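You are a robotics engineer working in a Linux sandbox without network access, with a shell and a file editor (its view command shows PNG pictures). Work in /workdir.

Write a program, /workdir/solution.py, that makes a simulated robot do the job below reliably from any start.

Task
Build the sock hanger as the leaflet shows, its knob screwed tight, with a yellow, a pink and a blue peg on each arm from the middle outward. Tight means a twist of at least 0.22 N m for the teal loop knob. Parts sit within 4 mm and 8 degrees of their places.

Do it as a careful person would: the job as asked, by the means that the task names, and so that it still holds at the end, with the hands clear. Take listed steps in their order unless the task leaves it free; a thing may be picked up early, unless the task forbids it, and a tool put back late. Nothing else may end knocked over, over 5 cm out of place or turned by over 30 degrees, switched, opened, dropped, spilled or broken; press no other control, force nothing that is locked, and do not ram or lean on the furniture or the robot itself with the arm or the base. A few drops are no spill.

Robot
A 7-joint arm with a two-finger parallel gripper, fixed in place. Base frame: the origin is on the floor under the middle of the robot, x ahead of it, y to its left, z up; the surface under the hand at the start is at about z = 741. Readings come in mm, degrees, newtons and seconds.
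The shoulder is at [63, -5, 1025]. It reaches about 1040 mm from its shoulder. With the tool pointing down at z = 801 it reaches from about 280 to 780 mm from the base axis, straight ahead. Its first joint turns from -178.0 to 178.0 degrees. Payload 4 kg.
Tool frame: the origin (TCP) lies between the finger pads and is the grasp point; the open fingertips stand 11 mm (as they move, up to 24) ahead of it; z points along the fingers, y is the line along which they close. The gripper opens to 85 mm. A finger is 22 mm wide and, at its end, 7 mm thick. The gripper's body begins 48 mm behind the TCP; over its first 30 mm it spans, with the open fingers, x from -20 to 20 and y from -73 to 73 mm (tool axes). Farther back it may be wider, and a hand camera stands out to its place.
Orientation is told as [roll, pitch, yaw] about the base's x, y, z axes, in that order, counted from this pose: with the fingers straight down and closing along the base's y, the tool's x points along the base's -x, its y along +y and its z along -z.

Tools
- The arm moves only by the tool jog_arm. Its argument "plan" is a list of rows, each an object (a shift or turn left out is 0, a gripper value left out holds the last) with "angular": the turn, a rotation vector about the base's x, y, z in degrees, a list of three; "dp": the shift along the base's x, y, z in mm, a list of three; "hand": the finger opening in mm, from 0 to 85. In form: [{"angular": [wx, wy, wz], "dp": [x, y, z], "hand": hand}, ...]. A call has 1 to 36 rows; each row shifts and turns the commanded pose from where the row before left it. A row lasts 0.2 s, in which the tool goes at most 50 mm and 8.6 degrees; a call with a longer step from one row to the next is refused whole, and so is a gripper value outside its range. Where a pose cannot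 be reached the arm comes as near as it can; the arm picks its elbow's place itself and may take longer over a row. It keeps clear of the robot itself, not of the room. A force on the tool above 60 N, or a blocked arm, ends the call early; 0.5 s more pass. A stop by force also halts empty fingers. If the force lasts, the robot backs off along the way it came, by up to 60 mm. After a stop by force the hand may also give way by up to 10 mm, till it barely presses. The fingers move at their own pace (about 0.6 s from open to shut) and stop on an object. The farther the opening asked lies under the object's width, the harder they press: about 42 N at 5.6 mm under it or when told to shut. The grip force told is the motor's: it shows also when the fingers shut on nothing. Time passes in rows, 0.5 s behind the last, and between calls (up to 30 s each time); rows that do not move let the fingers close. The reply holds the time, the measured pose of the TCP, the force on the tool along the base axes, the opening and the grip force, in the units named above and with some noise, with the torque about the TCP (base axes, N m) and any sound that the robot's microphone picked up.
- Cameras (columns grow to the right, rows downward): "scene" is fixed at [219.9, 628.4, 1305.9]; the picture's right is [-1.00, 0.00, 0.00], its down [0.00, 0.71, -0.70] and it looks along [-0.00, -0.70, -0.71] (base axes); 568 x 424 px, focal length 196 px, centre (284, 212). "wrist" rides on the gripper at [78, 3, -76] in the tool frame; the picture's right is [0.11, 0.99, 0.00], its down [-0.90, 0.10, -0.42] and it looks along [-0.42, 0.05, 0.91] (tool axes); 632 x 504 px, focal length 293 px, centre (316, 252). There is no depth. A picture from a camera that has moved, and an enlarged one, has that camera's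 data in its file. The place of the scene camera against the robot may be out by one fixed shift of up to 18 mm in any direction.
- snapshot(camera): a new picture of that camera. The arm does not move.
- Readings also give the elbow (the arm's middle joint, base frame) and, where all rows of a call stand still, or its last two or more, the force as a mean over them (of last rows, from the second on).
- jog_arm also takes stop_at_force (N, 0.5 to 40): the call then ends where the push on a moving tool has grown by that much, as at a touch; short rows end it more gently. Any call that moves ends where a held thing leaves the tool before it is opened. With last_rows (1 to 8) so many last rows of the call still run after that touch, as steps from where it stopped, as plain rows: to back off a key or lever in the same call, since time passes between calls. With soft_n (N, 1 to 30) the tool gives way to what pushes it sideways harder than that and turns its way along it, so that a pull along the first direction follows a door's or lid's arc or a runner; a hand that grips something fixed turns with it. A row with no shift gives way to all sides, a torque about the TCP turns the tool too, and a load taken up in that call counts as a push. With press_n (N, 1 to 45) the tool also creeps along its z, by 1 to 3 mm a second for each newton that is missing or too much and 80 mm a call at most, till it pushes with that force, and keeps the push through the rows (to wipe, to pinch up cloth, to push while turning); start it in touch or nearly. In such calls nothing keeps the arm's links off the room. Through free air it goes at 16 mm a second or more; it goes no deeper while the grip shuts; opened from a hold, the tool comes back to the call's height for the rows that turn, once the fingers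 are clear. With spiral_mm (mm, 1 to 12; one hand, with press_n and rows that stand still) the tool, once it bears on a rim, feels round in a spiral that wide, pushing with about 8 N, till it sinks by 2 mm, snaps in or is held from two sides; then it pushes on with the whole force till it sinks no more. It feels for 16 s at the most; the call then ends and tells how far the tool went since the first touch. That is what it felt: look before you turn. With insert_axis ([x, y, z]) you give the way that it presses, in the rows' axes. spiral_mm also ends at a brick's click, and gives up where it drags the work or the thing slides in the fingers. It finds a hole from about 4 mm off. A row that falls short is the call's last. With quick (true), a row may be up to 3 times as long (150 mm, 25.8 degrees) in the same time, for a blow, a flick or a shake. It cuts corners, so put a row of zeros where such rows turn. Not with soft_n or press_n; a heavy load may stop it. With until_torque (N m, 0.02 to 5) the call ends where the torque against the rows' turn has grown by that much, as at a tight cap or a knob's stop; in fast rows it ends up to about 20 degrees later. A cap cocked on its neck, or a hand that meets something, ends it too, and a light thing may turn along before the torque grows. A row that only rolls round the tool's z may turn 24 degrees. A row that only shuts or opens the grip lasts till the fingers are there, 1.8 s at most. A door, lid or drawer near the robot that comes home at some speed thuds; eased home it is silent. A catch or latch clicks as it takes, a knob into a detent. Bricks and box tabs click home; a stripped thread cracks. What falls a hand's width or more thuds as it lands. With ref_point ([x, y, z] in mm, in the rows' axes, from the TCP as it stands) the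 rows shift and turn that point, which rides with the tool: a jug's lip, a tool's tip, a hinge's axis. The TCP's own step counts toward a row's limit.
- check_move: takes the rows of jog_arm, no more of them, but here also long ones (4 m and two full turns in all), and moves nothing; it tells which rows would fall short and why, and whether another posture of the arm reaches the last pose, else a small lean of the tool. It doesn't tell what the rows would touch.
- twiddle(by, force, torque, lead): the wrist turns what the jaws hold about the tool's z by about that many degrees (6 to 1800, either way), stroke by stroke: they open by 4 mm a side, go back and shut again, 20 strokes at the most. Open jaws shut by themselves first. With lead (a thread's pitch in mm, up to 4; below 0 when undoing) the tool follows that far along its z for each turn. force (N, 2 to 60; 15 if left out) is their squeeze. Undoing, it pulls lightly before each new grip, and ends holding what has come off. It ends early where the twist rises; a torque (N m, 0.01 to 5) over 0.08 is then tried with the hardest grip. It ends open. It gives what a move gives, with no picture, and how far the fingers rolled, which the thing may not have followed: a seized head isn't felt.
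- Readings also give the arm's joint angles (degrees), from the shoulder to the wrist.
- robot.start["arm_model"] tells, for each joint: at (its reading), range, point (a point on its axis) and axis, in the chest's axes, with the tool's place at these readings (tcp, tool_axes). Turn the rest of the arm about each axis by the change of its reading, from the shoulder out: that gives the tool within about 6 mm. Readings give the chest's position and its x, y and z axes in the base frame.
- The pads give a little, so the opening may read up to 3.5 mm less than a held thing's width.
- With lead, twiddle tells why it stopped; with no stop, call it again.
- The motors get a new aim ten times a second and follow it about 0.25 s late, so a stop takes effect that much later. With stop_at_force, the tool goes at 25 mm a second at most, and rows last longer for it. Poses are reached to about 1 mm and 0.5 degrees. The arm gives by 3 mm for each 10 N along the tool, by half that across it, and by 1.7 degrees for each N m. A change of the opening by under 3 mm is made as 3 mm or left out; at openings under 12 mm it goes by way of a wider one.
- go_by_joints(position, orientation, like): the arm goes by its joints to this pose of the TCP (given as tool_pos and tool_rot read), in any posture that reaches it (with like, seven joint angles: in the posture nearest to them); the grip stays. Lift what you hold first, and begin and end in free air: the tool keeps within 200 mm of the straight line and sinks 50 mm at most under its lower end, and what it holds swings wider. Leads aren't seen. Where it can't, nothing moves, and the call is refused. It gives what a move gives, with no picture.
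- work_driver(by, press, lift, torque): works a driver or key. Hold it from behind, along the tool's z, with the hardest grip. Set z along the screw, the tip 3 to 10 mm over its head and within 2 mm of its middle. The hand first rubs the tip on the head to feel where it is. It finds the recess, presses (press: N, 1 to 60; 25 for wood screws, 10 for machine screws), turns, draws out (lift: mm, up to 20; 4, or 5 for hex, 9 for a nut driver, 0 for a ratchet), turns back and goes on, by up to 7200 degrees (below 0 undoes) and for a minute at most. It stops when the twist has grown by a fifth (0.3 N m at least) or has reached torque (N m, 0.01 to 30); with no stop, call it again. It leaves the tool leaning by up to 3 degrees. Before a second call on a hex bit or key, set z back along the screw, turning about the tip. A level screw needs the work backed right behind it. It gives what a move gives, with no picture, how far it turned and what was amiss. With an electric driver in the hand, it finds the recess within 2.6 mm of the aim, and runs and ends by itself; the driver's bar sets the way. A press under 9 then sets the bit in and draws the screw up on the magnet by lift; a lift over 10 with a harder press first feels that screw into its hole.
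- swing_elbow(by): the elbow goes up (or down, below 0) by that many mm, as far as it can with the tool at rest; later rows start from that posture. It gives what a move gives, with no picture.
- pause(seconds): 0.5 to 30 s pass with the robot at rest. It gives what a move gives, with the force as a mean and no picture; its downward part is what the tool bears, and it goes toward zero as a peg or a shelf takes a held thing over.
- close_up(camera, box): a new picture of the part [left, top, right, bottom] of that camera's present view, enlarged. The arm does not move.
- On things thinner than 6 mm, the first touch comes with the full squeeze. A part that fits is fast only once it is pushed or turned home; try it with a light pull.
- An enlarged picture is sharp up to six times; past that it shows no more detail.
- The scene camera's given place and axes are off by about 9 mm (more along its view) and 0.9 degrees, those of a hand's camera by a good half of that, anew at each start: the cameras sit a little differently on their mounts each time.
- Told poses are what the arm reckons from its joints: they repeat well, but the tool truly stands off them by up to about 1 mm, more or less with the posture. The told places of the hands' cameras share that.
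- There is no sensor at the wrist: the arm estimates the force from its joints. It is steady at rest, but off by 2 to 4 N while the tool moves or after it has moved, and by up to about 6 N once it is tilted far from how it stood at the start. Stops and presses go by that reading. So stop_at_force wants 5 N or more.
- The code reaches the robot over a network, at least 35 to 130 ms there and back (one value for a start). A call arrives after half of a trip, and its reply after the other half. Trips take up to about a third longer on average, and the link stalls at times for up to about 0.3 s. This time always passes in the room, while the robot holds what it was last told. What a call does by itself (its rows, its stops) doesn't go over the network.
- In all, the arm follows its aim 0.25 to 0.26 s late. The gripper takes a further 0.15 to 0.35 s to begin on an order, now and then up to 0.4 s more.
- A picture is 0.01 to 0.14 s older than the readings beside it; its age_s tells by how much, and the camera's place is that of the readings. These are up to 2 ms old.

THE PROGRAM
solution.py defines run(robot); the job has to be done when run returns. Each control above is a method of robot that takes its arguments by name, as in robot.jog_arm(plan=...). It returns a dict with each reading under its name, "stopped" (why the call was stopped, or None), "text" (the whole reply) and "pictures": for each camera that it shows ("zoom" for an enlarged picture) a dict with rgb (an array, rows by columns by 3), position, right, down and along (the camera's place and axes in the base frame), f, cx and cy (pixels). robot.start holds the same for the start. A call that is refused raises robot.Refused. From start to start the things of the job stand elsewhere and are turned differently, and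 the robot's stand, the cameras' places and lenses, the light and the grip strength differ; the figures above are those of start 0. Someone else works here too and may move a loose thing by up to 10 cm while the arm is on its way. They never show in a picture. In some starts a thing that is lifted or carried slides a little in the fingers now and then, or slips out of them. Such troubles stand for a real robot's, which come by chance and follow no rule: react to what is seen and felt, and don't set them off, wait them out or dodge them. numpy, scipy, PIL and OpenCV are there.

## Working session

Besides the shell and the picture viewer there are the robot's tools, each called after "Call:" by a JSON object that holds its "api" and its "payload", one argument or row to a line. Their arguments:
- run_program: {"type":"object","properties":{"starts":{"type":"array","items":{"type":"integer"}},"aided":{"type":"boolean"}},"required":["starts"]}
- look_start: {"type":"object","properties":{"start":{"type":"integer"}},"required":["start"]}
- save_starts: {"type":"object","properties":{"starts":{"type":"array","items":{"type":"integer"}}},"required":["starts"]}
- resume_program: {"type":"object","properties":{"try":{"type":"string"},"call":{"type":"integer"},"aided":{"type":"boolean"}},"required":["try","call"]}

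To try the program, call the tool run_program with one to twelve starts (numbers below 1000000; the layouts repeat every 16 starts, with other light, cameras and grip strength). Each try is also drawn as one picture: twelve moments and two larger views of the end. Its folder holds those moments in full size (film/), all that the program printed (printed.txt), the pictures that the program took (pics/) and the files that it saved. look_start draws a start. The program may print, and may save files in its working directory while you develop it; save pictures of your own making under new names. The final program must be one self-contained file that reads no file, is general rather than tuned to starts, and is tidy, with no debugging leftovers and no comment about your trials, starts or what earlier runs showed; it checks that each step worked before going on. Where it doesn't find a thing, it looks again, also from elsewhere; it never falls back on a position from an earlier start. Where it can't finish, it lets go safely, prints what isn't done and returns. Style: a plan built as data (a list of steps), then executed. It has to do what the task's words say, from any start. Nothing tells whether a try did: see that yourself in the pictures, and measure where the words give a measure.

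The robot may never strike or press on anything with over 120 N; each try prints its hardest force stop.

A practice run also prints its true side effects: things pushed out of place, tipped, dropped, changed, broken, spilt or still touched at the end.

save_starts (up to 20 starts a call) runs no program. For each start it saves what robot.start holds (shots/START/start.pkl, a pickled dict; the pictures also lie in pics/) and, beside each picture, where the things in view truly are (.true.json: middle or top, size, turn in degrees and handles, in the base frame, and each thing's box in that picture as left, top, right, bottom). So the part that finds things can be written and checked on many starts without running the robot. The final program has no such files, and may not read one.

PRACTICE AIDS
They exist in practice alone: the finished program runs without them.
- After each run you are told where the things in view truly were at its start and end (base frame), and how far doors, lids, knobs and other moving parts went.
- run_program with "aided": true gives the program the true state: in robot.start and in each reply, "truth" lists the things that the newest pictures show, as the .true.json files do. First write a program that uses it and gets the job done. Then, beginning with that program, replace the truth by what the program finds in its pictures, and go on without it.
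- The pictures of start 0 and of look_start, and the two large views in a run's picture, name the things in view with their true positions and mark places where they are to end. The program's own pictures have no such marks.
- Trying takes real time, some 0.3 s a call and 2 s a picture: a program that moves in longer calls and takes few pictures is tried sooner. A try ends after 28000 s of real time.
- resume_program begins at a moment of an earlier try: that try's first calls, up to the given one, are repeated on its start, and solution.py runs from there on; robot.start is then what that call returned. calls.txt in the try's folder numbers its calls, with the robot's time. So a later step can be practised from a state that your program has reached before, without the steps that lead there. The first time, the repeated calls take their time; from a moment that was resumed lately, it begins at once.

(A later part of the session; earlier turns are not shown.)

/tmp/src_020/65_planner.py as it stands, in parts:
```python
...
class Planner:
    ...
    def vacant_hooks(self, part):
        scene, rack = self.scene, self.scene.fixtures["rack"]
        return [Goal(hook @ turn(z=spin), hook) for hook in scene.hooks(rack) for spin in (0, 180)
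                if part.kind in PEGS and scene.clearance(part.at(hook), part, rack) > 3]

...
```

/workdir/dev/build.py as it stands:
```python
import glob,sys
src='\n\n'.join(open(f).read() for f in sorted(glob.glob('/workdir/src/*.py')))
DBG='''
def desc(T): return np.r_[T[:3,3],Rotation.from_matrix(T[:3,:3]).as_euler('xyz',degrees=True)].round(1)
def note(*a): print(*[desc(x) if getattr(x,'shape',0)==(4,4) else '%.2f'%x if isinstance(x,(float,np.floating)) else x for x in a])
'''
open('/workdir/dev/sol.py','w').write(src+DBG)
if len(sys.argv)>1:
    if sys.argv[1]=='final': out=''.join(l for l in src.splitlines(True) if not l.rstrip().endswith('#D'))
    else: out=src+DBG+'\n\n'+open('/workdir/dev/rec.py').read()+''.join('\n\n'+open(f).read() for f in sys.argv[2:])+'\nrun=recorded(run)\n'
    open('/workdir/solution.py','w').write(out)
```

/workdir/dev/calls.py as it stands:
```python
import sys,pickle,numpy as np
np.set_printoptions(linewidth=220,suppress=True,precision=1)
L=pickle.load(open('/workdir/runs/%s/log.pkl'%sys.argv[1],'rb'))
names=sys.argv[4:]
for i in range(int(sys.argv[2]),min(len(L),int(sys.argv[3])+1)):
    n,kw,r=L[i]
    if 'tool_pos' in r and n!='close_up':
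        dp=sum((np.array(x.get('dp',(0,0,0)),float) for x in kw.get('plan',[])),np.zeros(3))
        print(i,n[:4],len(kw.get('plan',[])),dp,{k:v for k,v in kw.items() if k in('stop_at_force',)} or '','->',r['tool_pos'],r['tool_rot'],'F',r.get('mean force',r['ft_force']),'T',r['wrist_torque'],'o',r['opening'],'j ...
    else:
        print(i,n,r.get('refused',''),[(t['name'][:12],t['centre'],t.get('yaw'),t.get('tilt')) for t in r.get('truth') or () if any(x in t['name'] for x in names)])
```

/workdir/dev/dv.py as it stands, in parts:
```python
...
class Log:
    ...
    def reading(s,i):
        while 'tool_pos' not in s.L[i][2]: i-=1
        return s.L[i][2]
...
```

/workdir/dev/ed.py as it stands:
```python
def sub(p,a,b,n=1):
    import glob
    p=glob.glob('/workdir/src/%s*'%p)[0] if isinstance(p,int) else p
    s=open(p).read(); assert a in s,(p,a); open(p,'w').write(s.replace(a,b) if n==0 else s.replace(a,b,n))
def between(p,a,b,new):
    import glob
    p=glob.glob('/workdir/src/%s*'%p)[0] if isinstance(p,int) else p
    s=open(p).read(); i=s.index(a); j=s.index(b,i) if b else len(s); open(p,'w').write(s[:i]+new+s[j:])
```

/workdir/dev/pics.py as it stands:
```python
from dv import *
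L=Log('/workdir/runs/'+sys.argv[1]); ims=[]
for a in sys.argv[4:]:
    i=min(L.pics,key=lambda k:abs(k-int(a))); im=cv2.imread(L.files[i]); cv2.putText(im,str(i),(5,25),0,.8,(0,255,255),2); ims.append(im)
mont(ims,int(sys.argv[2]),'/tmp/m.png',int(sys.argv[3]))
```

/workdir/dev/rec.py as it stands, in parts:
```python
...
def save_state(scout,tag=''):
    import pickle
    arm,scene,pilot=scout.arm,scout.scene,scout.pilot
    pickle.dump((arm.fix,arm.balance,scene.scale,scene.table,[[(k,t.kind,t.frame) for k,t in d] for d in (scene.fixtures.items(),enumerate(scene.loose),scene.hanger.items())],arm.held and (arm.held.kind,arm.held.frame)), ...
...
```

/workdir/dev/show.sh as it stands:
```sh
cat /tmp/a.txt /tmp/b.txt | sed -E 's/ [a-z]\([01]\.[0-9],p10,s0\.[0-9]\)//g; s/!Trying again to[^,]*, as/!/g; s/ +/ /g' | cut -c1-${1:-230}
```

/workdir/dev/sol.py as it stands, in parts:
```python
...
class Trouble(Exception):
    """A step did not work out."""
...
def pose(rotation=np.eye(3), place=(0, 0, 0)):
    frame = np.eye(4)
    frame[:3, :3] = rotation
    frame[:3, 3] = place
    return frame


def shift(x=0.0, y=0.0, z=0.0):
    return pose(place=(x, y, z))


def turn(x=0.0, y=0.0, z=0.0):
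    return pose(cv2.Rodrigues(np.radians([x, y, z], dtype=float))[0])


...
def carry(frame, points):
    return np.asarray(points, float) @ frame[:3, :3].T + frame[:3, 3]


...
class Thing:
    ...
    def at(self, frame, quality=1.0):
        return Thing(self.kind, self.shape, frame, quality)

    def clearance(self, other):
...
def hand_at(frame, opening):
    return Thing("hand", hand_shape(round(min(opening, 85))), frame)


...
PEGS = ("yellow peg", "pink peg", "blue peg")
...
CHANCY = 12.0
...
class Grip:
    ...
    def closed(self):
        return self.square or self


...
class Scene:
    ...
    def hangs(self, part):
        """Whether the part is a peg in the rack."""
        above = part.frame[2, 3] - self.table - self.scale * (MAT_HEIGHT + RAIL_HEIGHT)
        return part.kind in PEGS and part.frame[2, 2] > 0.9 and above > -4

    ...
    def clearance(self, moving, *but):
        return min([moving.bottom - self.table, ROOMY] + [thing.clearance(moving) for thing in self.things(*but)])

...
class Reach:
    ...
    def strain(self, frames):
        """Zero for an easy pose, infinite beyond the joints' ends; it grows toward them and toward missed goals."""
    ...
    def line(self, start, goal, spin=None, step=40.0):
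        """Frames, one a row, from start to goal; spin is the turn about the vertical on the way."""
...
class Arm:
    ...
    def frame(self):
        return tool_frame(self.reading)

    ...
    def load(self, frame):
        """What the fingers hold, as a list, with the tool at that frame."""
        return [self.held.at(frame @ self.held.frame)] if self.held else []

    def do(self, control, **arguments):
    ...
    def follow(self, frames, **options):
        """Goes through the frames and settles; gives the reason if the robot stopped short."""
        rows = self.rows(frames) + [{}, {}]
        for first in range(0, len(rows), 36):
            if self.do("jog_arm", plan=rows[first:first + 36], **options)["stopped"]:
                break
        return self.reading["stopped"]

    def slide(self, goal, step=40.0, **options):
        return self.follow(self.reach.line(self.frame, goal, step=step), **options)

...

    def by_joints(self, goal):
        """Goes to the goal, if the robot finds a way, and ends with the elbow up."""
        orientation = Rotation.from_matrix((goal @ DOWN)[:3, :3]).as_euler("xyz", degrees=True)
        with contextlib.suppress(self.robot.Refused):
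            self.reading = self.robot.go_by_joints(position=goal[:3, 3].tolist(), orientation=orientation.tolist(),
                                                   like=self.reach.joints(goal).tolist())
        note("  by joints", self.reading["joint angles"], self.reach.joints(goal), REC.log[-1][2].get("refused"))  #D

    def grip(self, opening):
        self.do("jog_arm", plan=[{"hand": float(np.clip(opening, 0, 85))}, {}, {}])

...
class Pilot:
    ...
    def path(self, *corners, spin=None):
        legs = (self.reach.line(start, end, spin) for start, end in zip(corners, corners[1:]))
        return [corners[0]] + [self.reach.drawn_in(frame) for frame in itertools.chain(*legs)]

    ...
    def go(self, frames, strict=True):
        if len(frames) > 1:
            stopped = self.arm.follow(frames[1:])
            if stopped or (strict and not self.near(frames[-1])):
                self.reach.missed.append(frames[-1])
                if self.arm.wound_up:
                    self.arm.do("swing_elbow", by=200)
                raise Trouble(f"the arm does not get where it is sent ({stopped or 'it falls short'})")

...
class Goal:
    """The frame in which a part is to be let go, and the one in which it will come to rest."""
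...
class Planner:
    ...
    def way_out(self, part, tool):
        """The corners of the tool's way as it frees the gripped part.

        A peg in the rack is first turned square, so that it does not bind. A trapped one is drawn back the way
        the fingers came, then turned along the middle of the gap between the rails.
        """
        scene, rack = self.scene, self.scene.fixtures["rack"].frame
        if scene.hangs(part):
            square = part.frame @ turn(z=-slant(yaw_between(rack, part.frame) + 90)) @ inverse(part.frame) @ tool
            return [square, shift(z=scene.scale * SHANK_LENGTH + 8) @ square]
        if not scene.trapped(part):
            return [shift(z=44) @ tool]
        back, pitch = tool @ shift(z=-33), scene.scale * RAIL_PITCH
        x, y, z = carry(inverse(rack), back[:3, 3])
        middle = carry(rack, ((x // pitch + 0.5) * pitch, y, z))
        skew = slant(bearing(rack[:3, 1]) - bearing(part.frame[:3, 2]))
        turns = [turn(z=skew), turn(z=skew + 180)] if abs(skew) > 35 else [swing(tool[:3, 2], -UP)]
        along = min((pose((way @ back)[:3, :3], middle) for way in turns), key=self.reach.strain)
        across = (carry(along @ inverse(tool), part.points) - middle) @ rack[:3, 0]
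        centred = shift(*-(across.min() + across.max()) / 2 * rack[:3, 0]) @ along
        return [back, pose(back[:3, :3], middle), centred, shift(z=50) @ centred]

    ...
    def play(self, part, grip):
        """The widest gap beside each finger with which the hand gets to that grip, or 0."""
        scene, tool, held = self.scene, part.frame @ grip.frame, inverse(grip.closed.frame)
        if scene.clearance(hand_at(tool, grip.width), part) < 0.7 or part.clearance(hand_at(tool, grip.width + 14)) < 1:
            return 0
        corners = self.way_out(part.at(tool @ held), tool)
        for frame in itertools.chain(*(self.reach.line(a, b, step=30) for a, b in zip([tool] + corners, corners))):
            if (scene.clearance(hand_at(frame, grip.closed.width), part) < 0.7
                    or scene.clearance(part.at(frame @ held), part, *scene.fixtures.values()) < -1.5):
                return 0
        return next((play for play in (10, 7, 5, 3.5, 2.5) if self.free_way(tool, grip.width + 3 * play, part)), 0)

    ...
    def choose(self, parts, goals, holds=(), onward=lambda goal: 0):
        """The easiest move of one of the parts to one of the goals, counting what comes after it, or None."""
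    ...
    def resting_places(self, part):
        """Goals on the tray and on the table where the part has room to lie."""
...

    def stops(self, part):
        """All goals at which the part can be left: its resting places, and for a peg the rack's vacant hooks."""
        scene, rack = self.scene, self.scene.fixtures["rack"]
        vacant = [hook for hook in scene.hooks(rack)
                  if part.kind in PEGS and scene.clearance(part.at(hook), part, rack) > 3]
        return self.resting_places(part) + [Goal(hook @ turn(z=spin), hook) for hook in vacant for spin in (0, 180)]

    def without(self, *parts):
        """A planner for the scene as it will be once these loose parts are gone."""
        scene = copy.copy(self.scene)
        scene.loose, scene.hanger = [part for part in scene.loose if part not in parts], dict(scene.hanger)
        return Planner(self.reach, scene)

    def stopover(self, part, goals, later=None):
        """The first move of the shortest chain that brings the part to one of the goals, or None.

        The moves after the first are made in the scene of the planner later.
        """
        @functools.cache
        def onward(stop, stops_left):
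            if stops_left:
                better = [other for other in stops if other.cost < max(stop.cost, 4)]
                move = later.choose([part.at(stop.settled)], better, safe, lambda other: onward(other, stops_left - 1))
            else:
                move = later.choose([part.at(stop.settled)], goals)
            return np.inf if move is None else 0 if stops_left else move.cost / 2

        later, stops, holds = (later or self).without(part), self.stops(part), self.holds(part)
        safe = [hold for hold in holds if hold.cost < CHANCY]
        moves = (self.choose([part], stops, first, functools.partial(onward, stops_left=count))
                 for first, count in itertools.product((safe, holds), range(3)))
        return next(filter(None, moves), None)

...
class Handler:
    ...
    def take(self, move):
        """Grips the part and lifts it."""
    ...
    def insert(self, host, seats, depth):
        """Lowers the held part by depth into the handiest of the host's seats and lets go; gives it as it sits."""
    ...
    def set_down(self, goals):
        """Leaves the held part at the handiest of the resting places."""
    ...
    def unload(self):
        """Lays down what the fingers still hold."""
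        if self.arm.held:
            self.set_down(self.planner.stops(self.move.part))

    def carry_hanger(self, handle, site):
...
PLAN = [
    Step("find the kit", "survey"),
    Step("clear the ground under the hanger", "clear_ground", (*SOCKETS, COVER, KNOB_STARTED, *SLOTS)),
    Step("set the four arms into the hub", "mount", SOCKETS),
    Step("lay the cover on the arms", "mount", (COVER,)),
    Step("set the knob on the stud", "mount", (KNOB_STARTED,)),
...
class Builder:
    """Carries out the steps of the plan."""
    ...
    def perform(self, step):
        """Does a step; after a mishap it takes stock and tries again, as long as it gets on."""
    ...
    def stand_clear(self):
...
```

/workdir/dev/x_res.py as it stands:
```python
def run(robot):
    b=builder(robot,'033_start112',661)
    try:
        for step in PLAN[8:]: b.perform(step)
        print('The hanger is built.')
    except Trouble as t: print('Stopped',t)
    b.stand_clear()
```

```bash
cd /workdir && python3 dev/calls.py 034_start112 33 42 | cut -c1-220;  python3 dev/calls.py 034_start112 75 90 | cut -c1-260; python3 dev/pics.py 034_start112 3 450 34 61 69 76; ls runs/034_start112/film
```

```text
33 jog_ 8 [   0.    -0.1 -183. ]  -> [469.2, -13.4, 827.3] [0.2, -5.9, 163.1] F [-1.08, -2.32, -1.15] T [0.48, -0.03, -0.03] o 78.4 j [-18  36 -22 105  15  48 -28]  
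34 close_up  []
35 jog_ 3 [ -0.8  -1.5 -23.4]  -> [468.8, -15.2, 803.5] [-2.3, -7.5, 162.4] F [-0.91, -0.98, 0.49] T [0.08, 0.08, 0.15] o 78.4 j [-20  40 -22 105  14  45 -26]  
36 jog_ 5 [ -1.9   1.4 -13.5] {'stop_at_force': 7.0} -> [466.9, -13.2, 789.9] [-2.8, -7.5, 162.5] F [-0.88, -2.05, 0.31] T [0.36, 0.01, 0.12] o 78.4 j [-20  41 -22 106  14  43 -26]  
37 jog_ 5 [ -1.6   0.5 -13.8] {'stop_at_force': 7.0} -> [465.7, -12.8, 776.4] [-2.3, -7.4, 162.4] F [-0.79, -1.65, 0.88] T [0.26, 0.12, 0.06] o 78.4 j [-19  42 -20 106  15  41 -27]  
38 jog_ 3 [-0.8  0.4 -4.2] {'stop_at_force': 7.0} -> [464.4, -12.3, 771.9] [-2.3, -6.9, 161.9] F [-0.23, -2.0, -0.26] T [0.37, 0.16, 0.16] o 78.4 j [-18  42 -20 107  15  39 -28]  
39 jog_ 3 [0. 0. 0.]  -> [464.9, -16.3, 775.9] [-1.6, -6.9, 162.0] F [-1.67, -4.14, 6.05] T [-0.06, 0.14, -0.14] o 27.6 j [-18  42 -20 107  15  40 -28]  
40 jog_ 3 [0. 0. 0.]  -> [464.9, -16.4, 776.1] [-1.6, -6.9, 162.0] F [-0.19, -0.84, -0.28] T [0.31, 0.21, -0.06] o 67.6 j [-18  42 -20 107  15  40 -28]  
41 jog_ 6 [ 5.8 -3.5 54.6]  -> [470.5, -16.0, 826.8] [-2.1, -6.9, 162.0] F [-1.15, -2.73, 1.09] T [0.45, -0.14, -0.14] o 67.6 j [-20  37 -22 104  12  48 -26]  
42 jog_ 8 [  0.   -0.  188.5]  -> [470.5, -15.9, 1015.3] [-2.3, -7.0, 162.1] F [-1.45, -1.31, 0.27] T [0.44, 0.19, -0.1] o 67.6 j [-24  23 -27  87   6  78 -21]  
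75 jog_ 8 [   1.     0.7 -190.6]  -> [487.7, -22.9, 829.0] [0.2, 24.0, -17.2] F [-0.56, -0.42, -0.11] T [0.08, 0.11, 0.09] o 46.3 j [-13  48 -12  82   3  74 165]  
76 close_up  []
77 jog_ 3 [ -9.2   2.4 -20.9]  -> [478.8, -20.8, 808.9] [-0.4, 24.0, -18.0] F [-1.59, 0.32, 0.27] T [0.13, 0.02, 0.06] o 46.3 j [-13  49 -12  85   3  70 164]  
78 jog_ 5 [ -5.8   2.  -13.6] {'stop_at_force': 7.0} -> [473.0, -19.1, 794.7] [0.2, 23.9, -17.7] F [-1.88, -1.59, -0.47] T [0.52, 0.08, -0.07] o 46.3 j [-15  50 -15  87   6  68 162]  
79 jog_ 5 [ -5.4   2.  -12.2] {'stop_at_force': 7.0} -> [467.5, -16.6, 782.7] [0.2, 23.9, -17.7] F [-1.95, -1.53, 0.71] T [0.4, -0.06, 0.0] o 46.3 j [-15  51 -15  88   6  66 162]  
80 jog_ 3 [-1.4  0.  -3.9] {'stop_at_force': 7.0} -> [466.3, -16.5, 778.8] [-0.4, 24.0, -17.4] F [-0.39, -0.25, 0.46] T [0.3, 0.15, 0.05] o 46.3 j [-14  51 -15  88   6  65 162]  
81 jog_ 3 [0. 0. 0.]  -> [466.3, -16.5, 778.9] [-0.4, 24.0, -17.4] F [-0.14, -0.42, 0.81] T [0.31, 0.15, 0.05] o 27.2 j [-14  51 -15  88   6  65 162]  
82 jog_ 6 [12.9 -3.8 30.1]  -> [478.8, -20.1, 808.7] [-0.4, 23.9, -17.4] F [-1.34, -1.57, -0.01] T [0.25, -0.12, -0.12] o 27.2 j [-15  49 -15  85   6  71 162]  
83 jog_ 3 [-5.5  1.7  0.3]  -> [473.9, -18.0, 809.4] [-0.3, 24.4, -17.4] F [-1.26, -0.29, 0.53] T [0.33, 0.05, -0.24] o 27.2 j [-15  49 -15  85   6  71 162]  
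84 jog_ 18 [-0.8 -0.4 -0.4]  -> [474.2, -19.9, 810.6] [-2.5, 22.4, 67.9] F [0.33, -3.18, 2.07] T [0.45, -0.95, -0.83] o 27.2 j [-28  85 -96 102  84 117 174]  
85 jog_ 7 [-1.1  1.5 48.4]  -> [470.0, -16.8, 817.1] [-0.5, 23.5, 70.2] F [-0.3, -2.0, -4.6] T [0.67, 0.0, -0.39] o 27.2 j [-27  85 -96 101  82 118 175]  
86 jog_ 9 [  0.    0.  207.8]  -> [468.5, -15.9, 842.0] [-1.1, 23.9, 70.0] F [0.0, -1.6, -0.4] T [0.24, -0.06, -0.48] o 27.2 j [-27  81 -96 101  79 118 176]  
87 swin 0 [0. 0. 0.]  -> [468.2, -16.1, 841.6] [-1.1, 23.8, 70.0] F [-0.2, -1.4, -0.4] T [0.19, -0.06, -0.43] o 27.2 j [-27  81 -96 101  79 117 175]  
88 jog_ 8 [ -0.   -0.  183.4]  -> [467.5, -14.7, 854.9] [-1.1, 23.8, 70.0] F [-1.2, -1.0, 0.9] T [0.25, -0.29, -0.23] o 27.2 j [-27  79 -96 100  78 118 176]  
89 swin 0 [0. 0. 0.]  -> [467.4, -14.8, 854.6] [-1.1, 23.8, 70.0] F [-1.2, -1.1, 1.0] T [0.27, -0.3, -0.23] o 27.2 j [-27  79 -96 100  78 118 176]  
90 jog_ 8 [  0.    0.  170.4]  -> [466.2, -14.8, 867.3] [-1.6, 23.8, 69.3] F [-0.6, -3.8, 0.1] T [0.58, -0.21, -0.2] o 27.2 j [-27  77 -96 100  76 117 175]  
00_0s.png
01_43s.png
02_101s.png
03_148s.png
04_208s.png
05_286s.png
06_356s.png
07_605s.png
08_826s.png
09_1016s.png
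10_1217s.png
11_1396s.png
```

View /tmp/m.png

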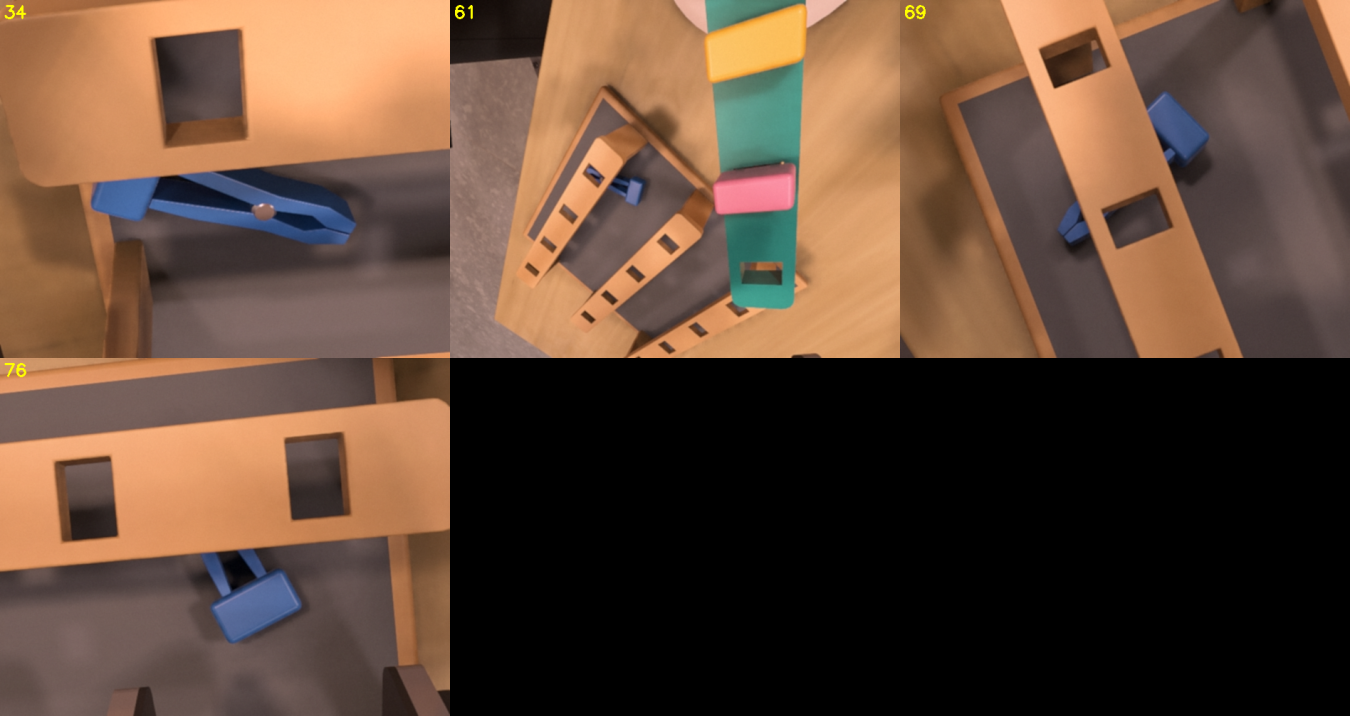

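View /workdir/runs/034_start112/film.png

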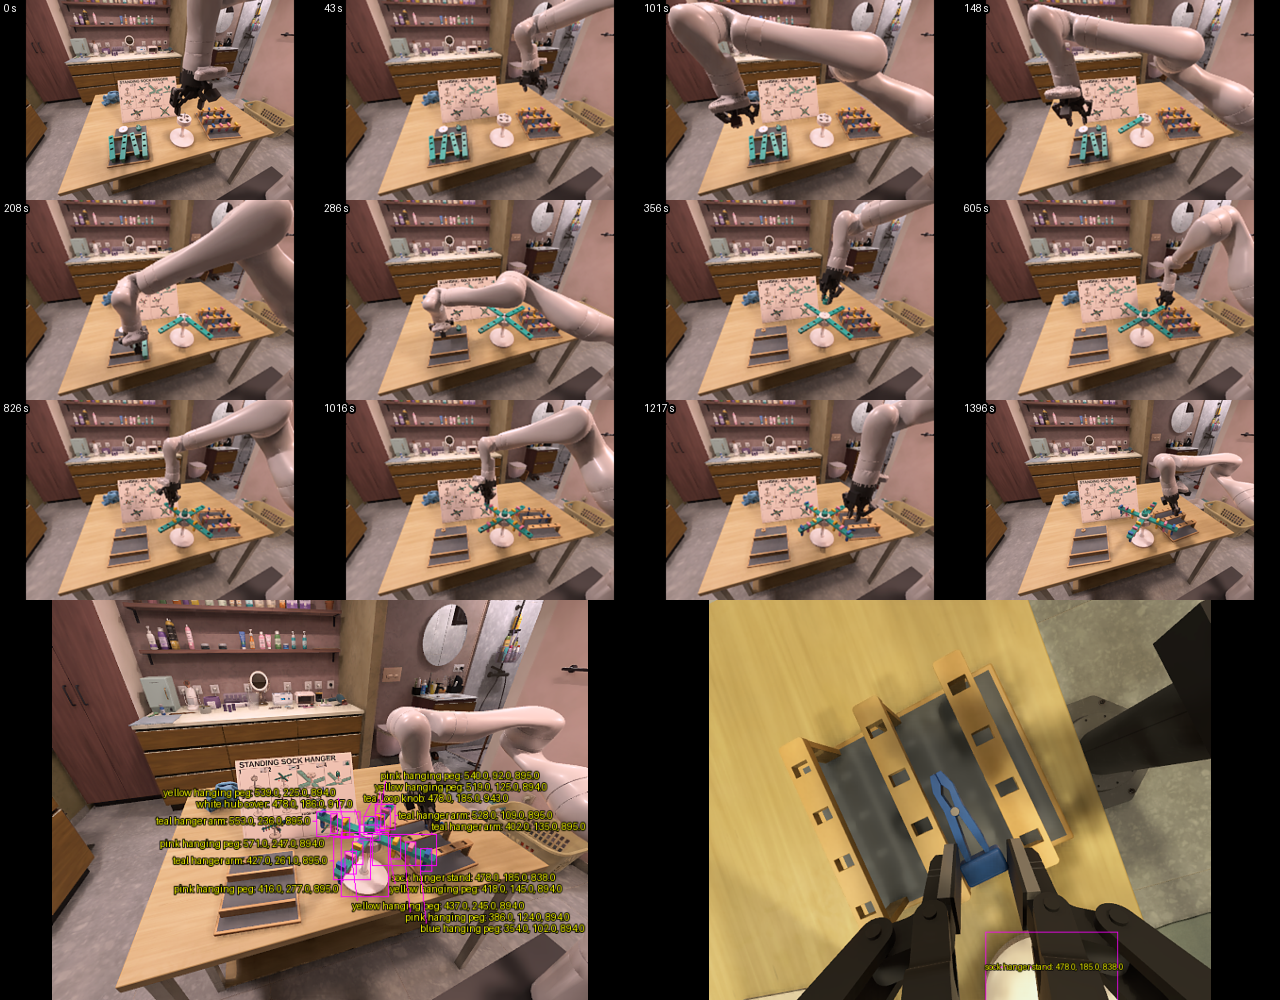

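```bash
cd /workdir && cat > /tmp/e.py <<'EOF'
import sys; sys.path.insert(0,'dev')
from ed import *
sub(65,'''        along = min((pose((way @ back)[:3, :3], middle) for way in turns), key=self.reach.strain)
''','''        along = min((pose((way @ back)[:3, :3], middle) for way in turns),
                    key=lambda end: max(map(self.reach.strain, self.reach.line(back, end))))
''')
sub(65,'''            if (scene.clearance(hand_at(frame, grip.closed.width), part) < 0.7
''','''            if (self.reach.strain(frame) == np.inf or scene.clearance(hand_at(frame, grip.closed.width), part) < 0.7
''')
between(65,'    def stops(','    def without','''    def vacant_hooks(self, part):
        """Goals in the rack, if the part is a peg."""
        scene, rack = self.scene, self.scene.fixtures["rack"]
        return [Goal(hook @ turn(z=spin), hook) for hook in scene.hooks(rack)
                if part.kind in PEGS and scene.clearance(part.at(hook), part, rack) > 3 for spin in (0, 180)]

''')
between(65,'        later, stops, holds =','        return next(filter(None, moves)','''        later, places, holds = (later or self).without(part), self.resting_places(part), self.holds(part)
        stops, safe = places + self.vacant_hooks(part), [hold for hold in holds if hold.cost < CHANCY]
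        moves = (self.choose([part], *first, functools.partial(onward, stops_left=count))
                 for first in ((stops, safe), (places, holds)) for count in range(3))
''')
sub(70,'''        if self.arm.held:
            self.set_down(self.planner.stops(self.move.part))''','''        if self.arm.held:
            hooks = self.planner.vacant_hooks(self.move.part) if self.arm.held.quality > 0.4 else []
            self.set_down(self.planner.resting_places(self.move.part) + hooks)''')
sub(50,'''self.arm.do("swing_elbow", by=200)''','self.arm.unwind()')
sub(40,'''    def by_joints(''','''    def unwind(self):
        """Rolls the wrist away from its end, if it stands there, and raises the elbow."""
        roll = self.reading["joint angles"][6]
        if abs(roll) > 168:
            self.follow([self.frame @ turn(z=30 * np.sign(roll))])
        self.do("swing_elbow", by=200)

    def by_joints(''')
EOF
python3 /tmp/e.py; grep -n "\.stops(" src/*.py dev/dry*.py; python3 dev/build.py dev dev/x_res.py
```

```text
(no output)
```

Call:
{"api": "resume_program", "payload": {
  "try": "033_start112",
  "call": 661
}}

```text
start 112: the program ran to its end; ended at 1594 s after 204 calls; force stops 0; side effects: none; picture: runs/035_start112/film.png
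truly, at the start (base frame, mm): sock hanger stand middle [478.0, 185.0, 838.0], turned -121.0 degrees; teal hanger arm middle [538.0, 578.0, 772.0], turned 1.0 degrees; teal hanger arm middle [517.0, 518.0, 772.0], turned -13.0 degrees; teal hanger arm middle [515.0, 463.0, 772.0], turned 0.0 degrees; teal hanger arm middle [493.0, 413.0, 772.0], turned -13.0 degrees; white hub cover middle [664.0, 506.0, 763.0], turned 47.0 degrees; teal loop knob middle [637.0, 412.0, 773.0], turned 55.0 degrees; yellow hanging peg middle [563.0, -141.0, 790.0], turned 71.0 degrees; yellow hanging peg middle [392.0, -140.0, 790.0], turned -116.0 degrees; yellow hanging peg middle [499.0, -71.0, 790.0], turned 73.0 degrees; yellow hanging peg middle [591.0, -49.0, 790.0], turned 73.0 degrees; pink hanging peg middle [420.0, -47.0, 790.0], turned -103.0 degrees; pink hanging peg middle [549.0, -187.0, 790.0], turned 73.0 degrees; pink hanging peg middle [406.0, -94.0, 790.0], turned 66.0 degrees; pink hanging peg middle [513.0, -25.0, 790.0], turned 73.0 degrees; blue hanging peg middle [470.0, -163.0, 790.0], turned 74.0 degrees
truly, at the end (base frame, mm): sock hanger stand middle [479.0, 186.0, 838.0], turned -121.0 degrees; teal hanger arm middle [457.0, 274.0, 895.0], turned 104.0 degrees; teal hanger arm middle [391.0, 164.0, 895.0], turned -166.0 degrees; teal hanger arm middle [501.0, 97.0, 895.0], turned -76.0 degrees; teal hanger arm middle [567.0, 208.0, 895.0], turned 14.0 degrees; white hub cover middle [479.0, 186.0, 917.0], turned 112.0 degrees; teal loop knob middle [479.0, 186.0, 943.0], turned 83.0 degrees; yellow hanging peg middle [461.0, 256.0, 894.0], turned 104.0 degrees; yellow hanging peg middle [497.0, 116.0, 894.0], turned -77.0 degrees; yellow hanging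 peg middle [409.0, 168.0, 894.0], turned 13.0 degrees; yellow hanging peg middle [550.0, 203.0, 894.0], turned -166.0 degrees; pink hanging peg middle [452.0, 293.0, 895.0], turned -76.0 degrees; pink hanging peg middle [587.0, 212.0, 894.0], turned -166.0 degrees; pink hanging peg middle [372.0, 160.0, 894.0], turned 14.0 degrees; pink hanging peg middle [506.0, 77.0, 895.0], turned 104.0 degrees; blue hanging peg middle [334.0, 150.0, 894.0], turned 13.0 degrees
solution.py:2209: UserWarning: Gimbal lock detected. Setting third angle to zero since it is not possible to uniquely determine all angles.
  note("set down", move.goal.frame)  #D
```

```bash
cd /workdir && cut -c1-200 runs/035_start112/out.txt | grep -v "sighting\|its arm"
```

```text
[2] SAVED blue peg
[2] carry hanger [ 0. -0.  0.  0.  0. 20.]
[6]   hanger [ 0.  -0.1 -0.  -0.   0.   0.1] 0.90
[8]   seen [-0.  -0.   0.  -0.  -0.   0.4] 0.84
[21]   hanger [ 0.1  0.2 -0.  -0.  -0.  -0.1] 0.86
[28]   track rack [-0.1 -0.1  0.1 -0.   0.  -0. ] 0.49
[28] SAVED blue peg
[28] take blue peg [472.2  -0.2 757.  -76.4  86.2 -28. ] grip [-15.2  -2.7 -13.7 -93.7 -24.4 -79.3] 57.81 12.27 10
[32]   hanger [ 0.  -0.1 -0.  -0.   0.  -0. ] 0.92
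[34]   seen [-0.1 -0.4  0.6  1.  -1.6  2.1] 1.00
[39]   shut 27.60 [ 0.8 -0.1 -4.4 -0.   0.6  0. ] [-1.24 -2.92  7.81]
[41] Trying again to hang a blue peg in each outer slot, as the fingers did not get the blue peg.
[44]   hanger [-0.2 -0.3 -0.  -0.   0.  -0. ] 0.90
[47]   by joints [55.2, 5.6, -2.0, 79.3, 25.1, 92.9, -61.3] [ 57.11   5.6    0.    79.42  24.98  92.97 -61.45] None
[52]   by joints [-21.5, -9.3, 1.7, 104.4, -35.9, 80.3, 51.7] [-23.32  -9.22   0.   104.16 -36.08  80.67  51.86] None
[61]   track rack [ 2.  -6.2  0.3  0.  -0.  -1.9] 0.45
[69] stock blue peg [456.7 -12.8 755.8  33.9  89.2  40.4] 0.96
[69] SAVED blue peg
[69] take blue peg [456.7 -12.8 755.8  33.9  89.2  40.4] grip [-22.9   0.2  -4.3 137.2  50.9 143.5] 28.09 16.22 2.50
[73]   hanger [-0.6 -0.3 -0.  -0.   0.  -0. ] 0.90
[75]   seen [ 0.  0.  0.  0.  0. -0.] 1.00
[80]   shut 14.40 [-0.   0.8 -0.6 -0.1  0.1 -0. ] [-2.26 -0.23  1.89]
[84] set down [635.8 447.6 757.2  72.9  90.    0. ]
[88]   held [ 3.  -0.1  2.1 -0.1  2.  -0.1] 0.98 14.40 
[99]   track tray [ 0.  -0.2 -0.3 -0.1 -0.1 -0. ] 0.67
[99] SAVED blue peg
[99] take blue peg [637.4 444.8 756.8 134.7  88.   62.7] grip [-19.2   0.   18.2 180.   35.  180. ] 24.07 2.60 10
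[104]   seen [ 0.1 -0.6 -0.1  0.7 -2.9 -1.4] 0.96
[109]   shut 23.90 [ 0.1  1.1 -0.2  0.2 -0.2 -0.3] [-1.26 -0.07  0.35]
[113]   hanger [ 0.1 -0.3 -0.   0.   0.  -0.1] 0.91
[115]   held [ 0.2 -0.3 -0.8 -0.3  0.4 -0.2] 0.94 23.90 
[115]   host [-0.9  0.  -0.4  0.   0.1 -0.1] 0.99
[117]   held [ 0.2  0.  -0.  -0.   0.3 -0. ] 0.94 23.90 
[117]   host [-0.3 -0.2 -0.2 -0.   0.1  0.1] 0.99
[120]   entered 3.50 [ 0.58 -0.06 -3.48] [-1.31 -1.01  0.68]
[121]   entered 6 [ 0.38 -0.16 -5.88] [-2.07 -0.35 -0.04]
[123]   pressed 0 10.05 10.87
[124]   down 1 [-0.6 -0.8  5.9 -0.3  0.3 -0.1] [ 0.46 -0.21  6.39]
[130]   hanger [-0.2 -0.2 -0.   0.   0.   0. ] 0.87
[135] push home blue peg 7.36
[139]   hanger [-0.2  0.   0.  -0.   0.  -0. ] 0.90
[147]   pressed 5 2.36 8.91
[152]   hanger [-0.   0.2  0.  -0.   0.  -0. ] 0.91
[157] carry hanger [ -0.2  -0.1   0.   -0.   -0.  -19.8]
[162]   hanger [-0.  -0.2  0.  -0.  -0.   0.2] 0.87
[164]   seen [0.3 0.1 0.  0.  0.  0.4] 0.84
[177]   hanger [ 1.  -0.3 -0.  -0.  -0.   0.3] 0.87
[179]   hanger [ 0.  0. -0. -0.  0.  0.] 0.87
[184]   by joints [-20.8, -9.2, 2.1, 104.2, -35.8, 80.3, 51.6] [-23.18  -9.12   0.   104.07 -36.08  80.54  51.72] None
[186] turns [0.41 0.25 0.38 0.42]
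[188]   hanger [ 0.1  0.3 -0.  -0.   0.   0. ] 0.89
[194]   hanger [ 0.4 -0.5  0.   0.  -0.   0.1] 0.89
[201] The hanger is built.
```

```bash
cd /workdir && cat > dev/x_drop.py <<'EOF'
def run(robot):
    b=Builder(robot); H=b.handler; take=H.take; count=[0]; rng=np.random.default_rng(int(abs(robot.start['tool_pos'][1])*10))
    def dropping(move):
        hung=b.scene.hangs(move.part); take(move)
        if hung:
            count[0]+=1
            if count[0] in (2,6,8,11,13):
                rack=b.scene.fixtures['rack'].frame
                x=rng.choice((-41,41))+rng.uniform(-18,18); y=rng.uniform(-70,70)
                b.arm.slide(shift(z=30)@b.arm.frame)
                peg=b.arm.load(b.arm.frame)[0].frame[:3,3]
                b.arm.slide(shift(*carry(rack,(x,y,140)))@turn(*rng.uniform(-12,12,2))@shift(*-peg)@b.arm.frame)
                note('DROP',x,y); b.arm.held=None; b.arm.grip(40)
                raise Trouble('test drop')
    H.take=dropping
    for step in PLAN[:10]:
        try: b.perform(step)
        except Trouble as t: print('Stopped',step.title,t); save_state(b.scout,'stop')
    print('hanger has',len(b.scene.hanger))
    b.stand_clear()
EOF
(python3 dev/dry2.py 0 1 0 1 2 3 4 5 6 7 >/tmp/a.txt 2>&1 & sleep 2; python3 dev/dry2.py 0 1 8 9 10 11 12 13 14 15 >/tmp/b.txt 2>&1; wait; sh dev/show.sh) | cut -c1-150; python3 dev/build.py dev dev/x_drop.py
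```

```text
0/0 ok 11s short 0
1/0 ok 10s short 0 k(0.6,p5,s0.0)
2/0 ok 13s short 0 a(1.3,p2.5,s0.1) a(4.0,p10,s0.0) DOWN[493 586 777 0 0 -4]
3/0 ok 11s short 0 a(0.8,p2.5,s0.0) a(0.8,p3.5,s0.0) a(3.0,p10,s0.0) b(8.3,p10,s0.0)
4/0 ok 23s short 0 DOWN[637 168 750 0 0 -5] a(0.0,p7,s0.0) a(1.4,p2.5,s0.0) DOWN[518 508 786 0 0 -5]
5/0 ok 13s short 0 DOWN[ 565 506 776 -174 90 0]
6/0 ok 16s short 0 DOWN[554 257 742 82 0 43] a(2.0,p10,s0.0) k(1.0,p7,s0.0) b(2.6,p10,s0.0)
7/0 ok 10s short 0 a(0.0,p3.5,s0.0)
8/0 ok 12s short 0 a(0.1,p2.5,s0.0) a(0.1,p2.5,s0.0) a(2.9,p10,s0.0) DOWN[459 553 787 0 0 -28]
9/0 ok 12s short 0 a(0.0,p2.5,s0.0) a(3.0,p10,s0.0) DOWN[478 538 768 0 0 -16]
10/0 ok 35s short 0 a(0.1,p7,s0.0) a(2.9,p10,s0.0) DOWN[477 470 776 0 0 -4] k(15.0,p10,s0.7) DOWN[503 365 757 64 90 0] DOWN[549 483 766 94 90 0]
11/0 ok 17s short 0 a(3.5,p10,s0.0) DOWN[470 600 778 0 0 31] DOWN[538 578 767 131 -90 0]
12/0 ok 17s short 0 DOWN[ 547 83 762 90 60 -177] a(0.1,p7,s0.0)
13/0 ok 13s short 0 a(0.3,p2.5,s0.0) DOWN[461 544 785 0 0 7] DOWN[461 544 785 0 0 7] p(0.3,p10,s1.0)
14/0 ok 13s short 0 a(2.7,p10,s0.2) DOWN[550 559 776 0 0 176] a(3.1,p10,s0.0)
15/0 ok 11s short 0 a(3.4,p10,s0.0) DOWN[492 625 776 0 0 17]
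```

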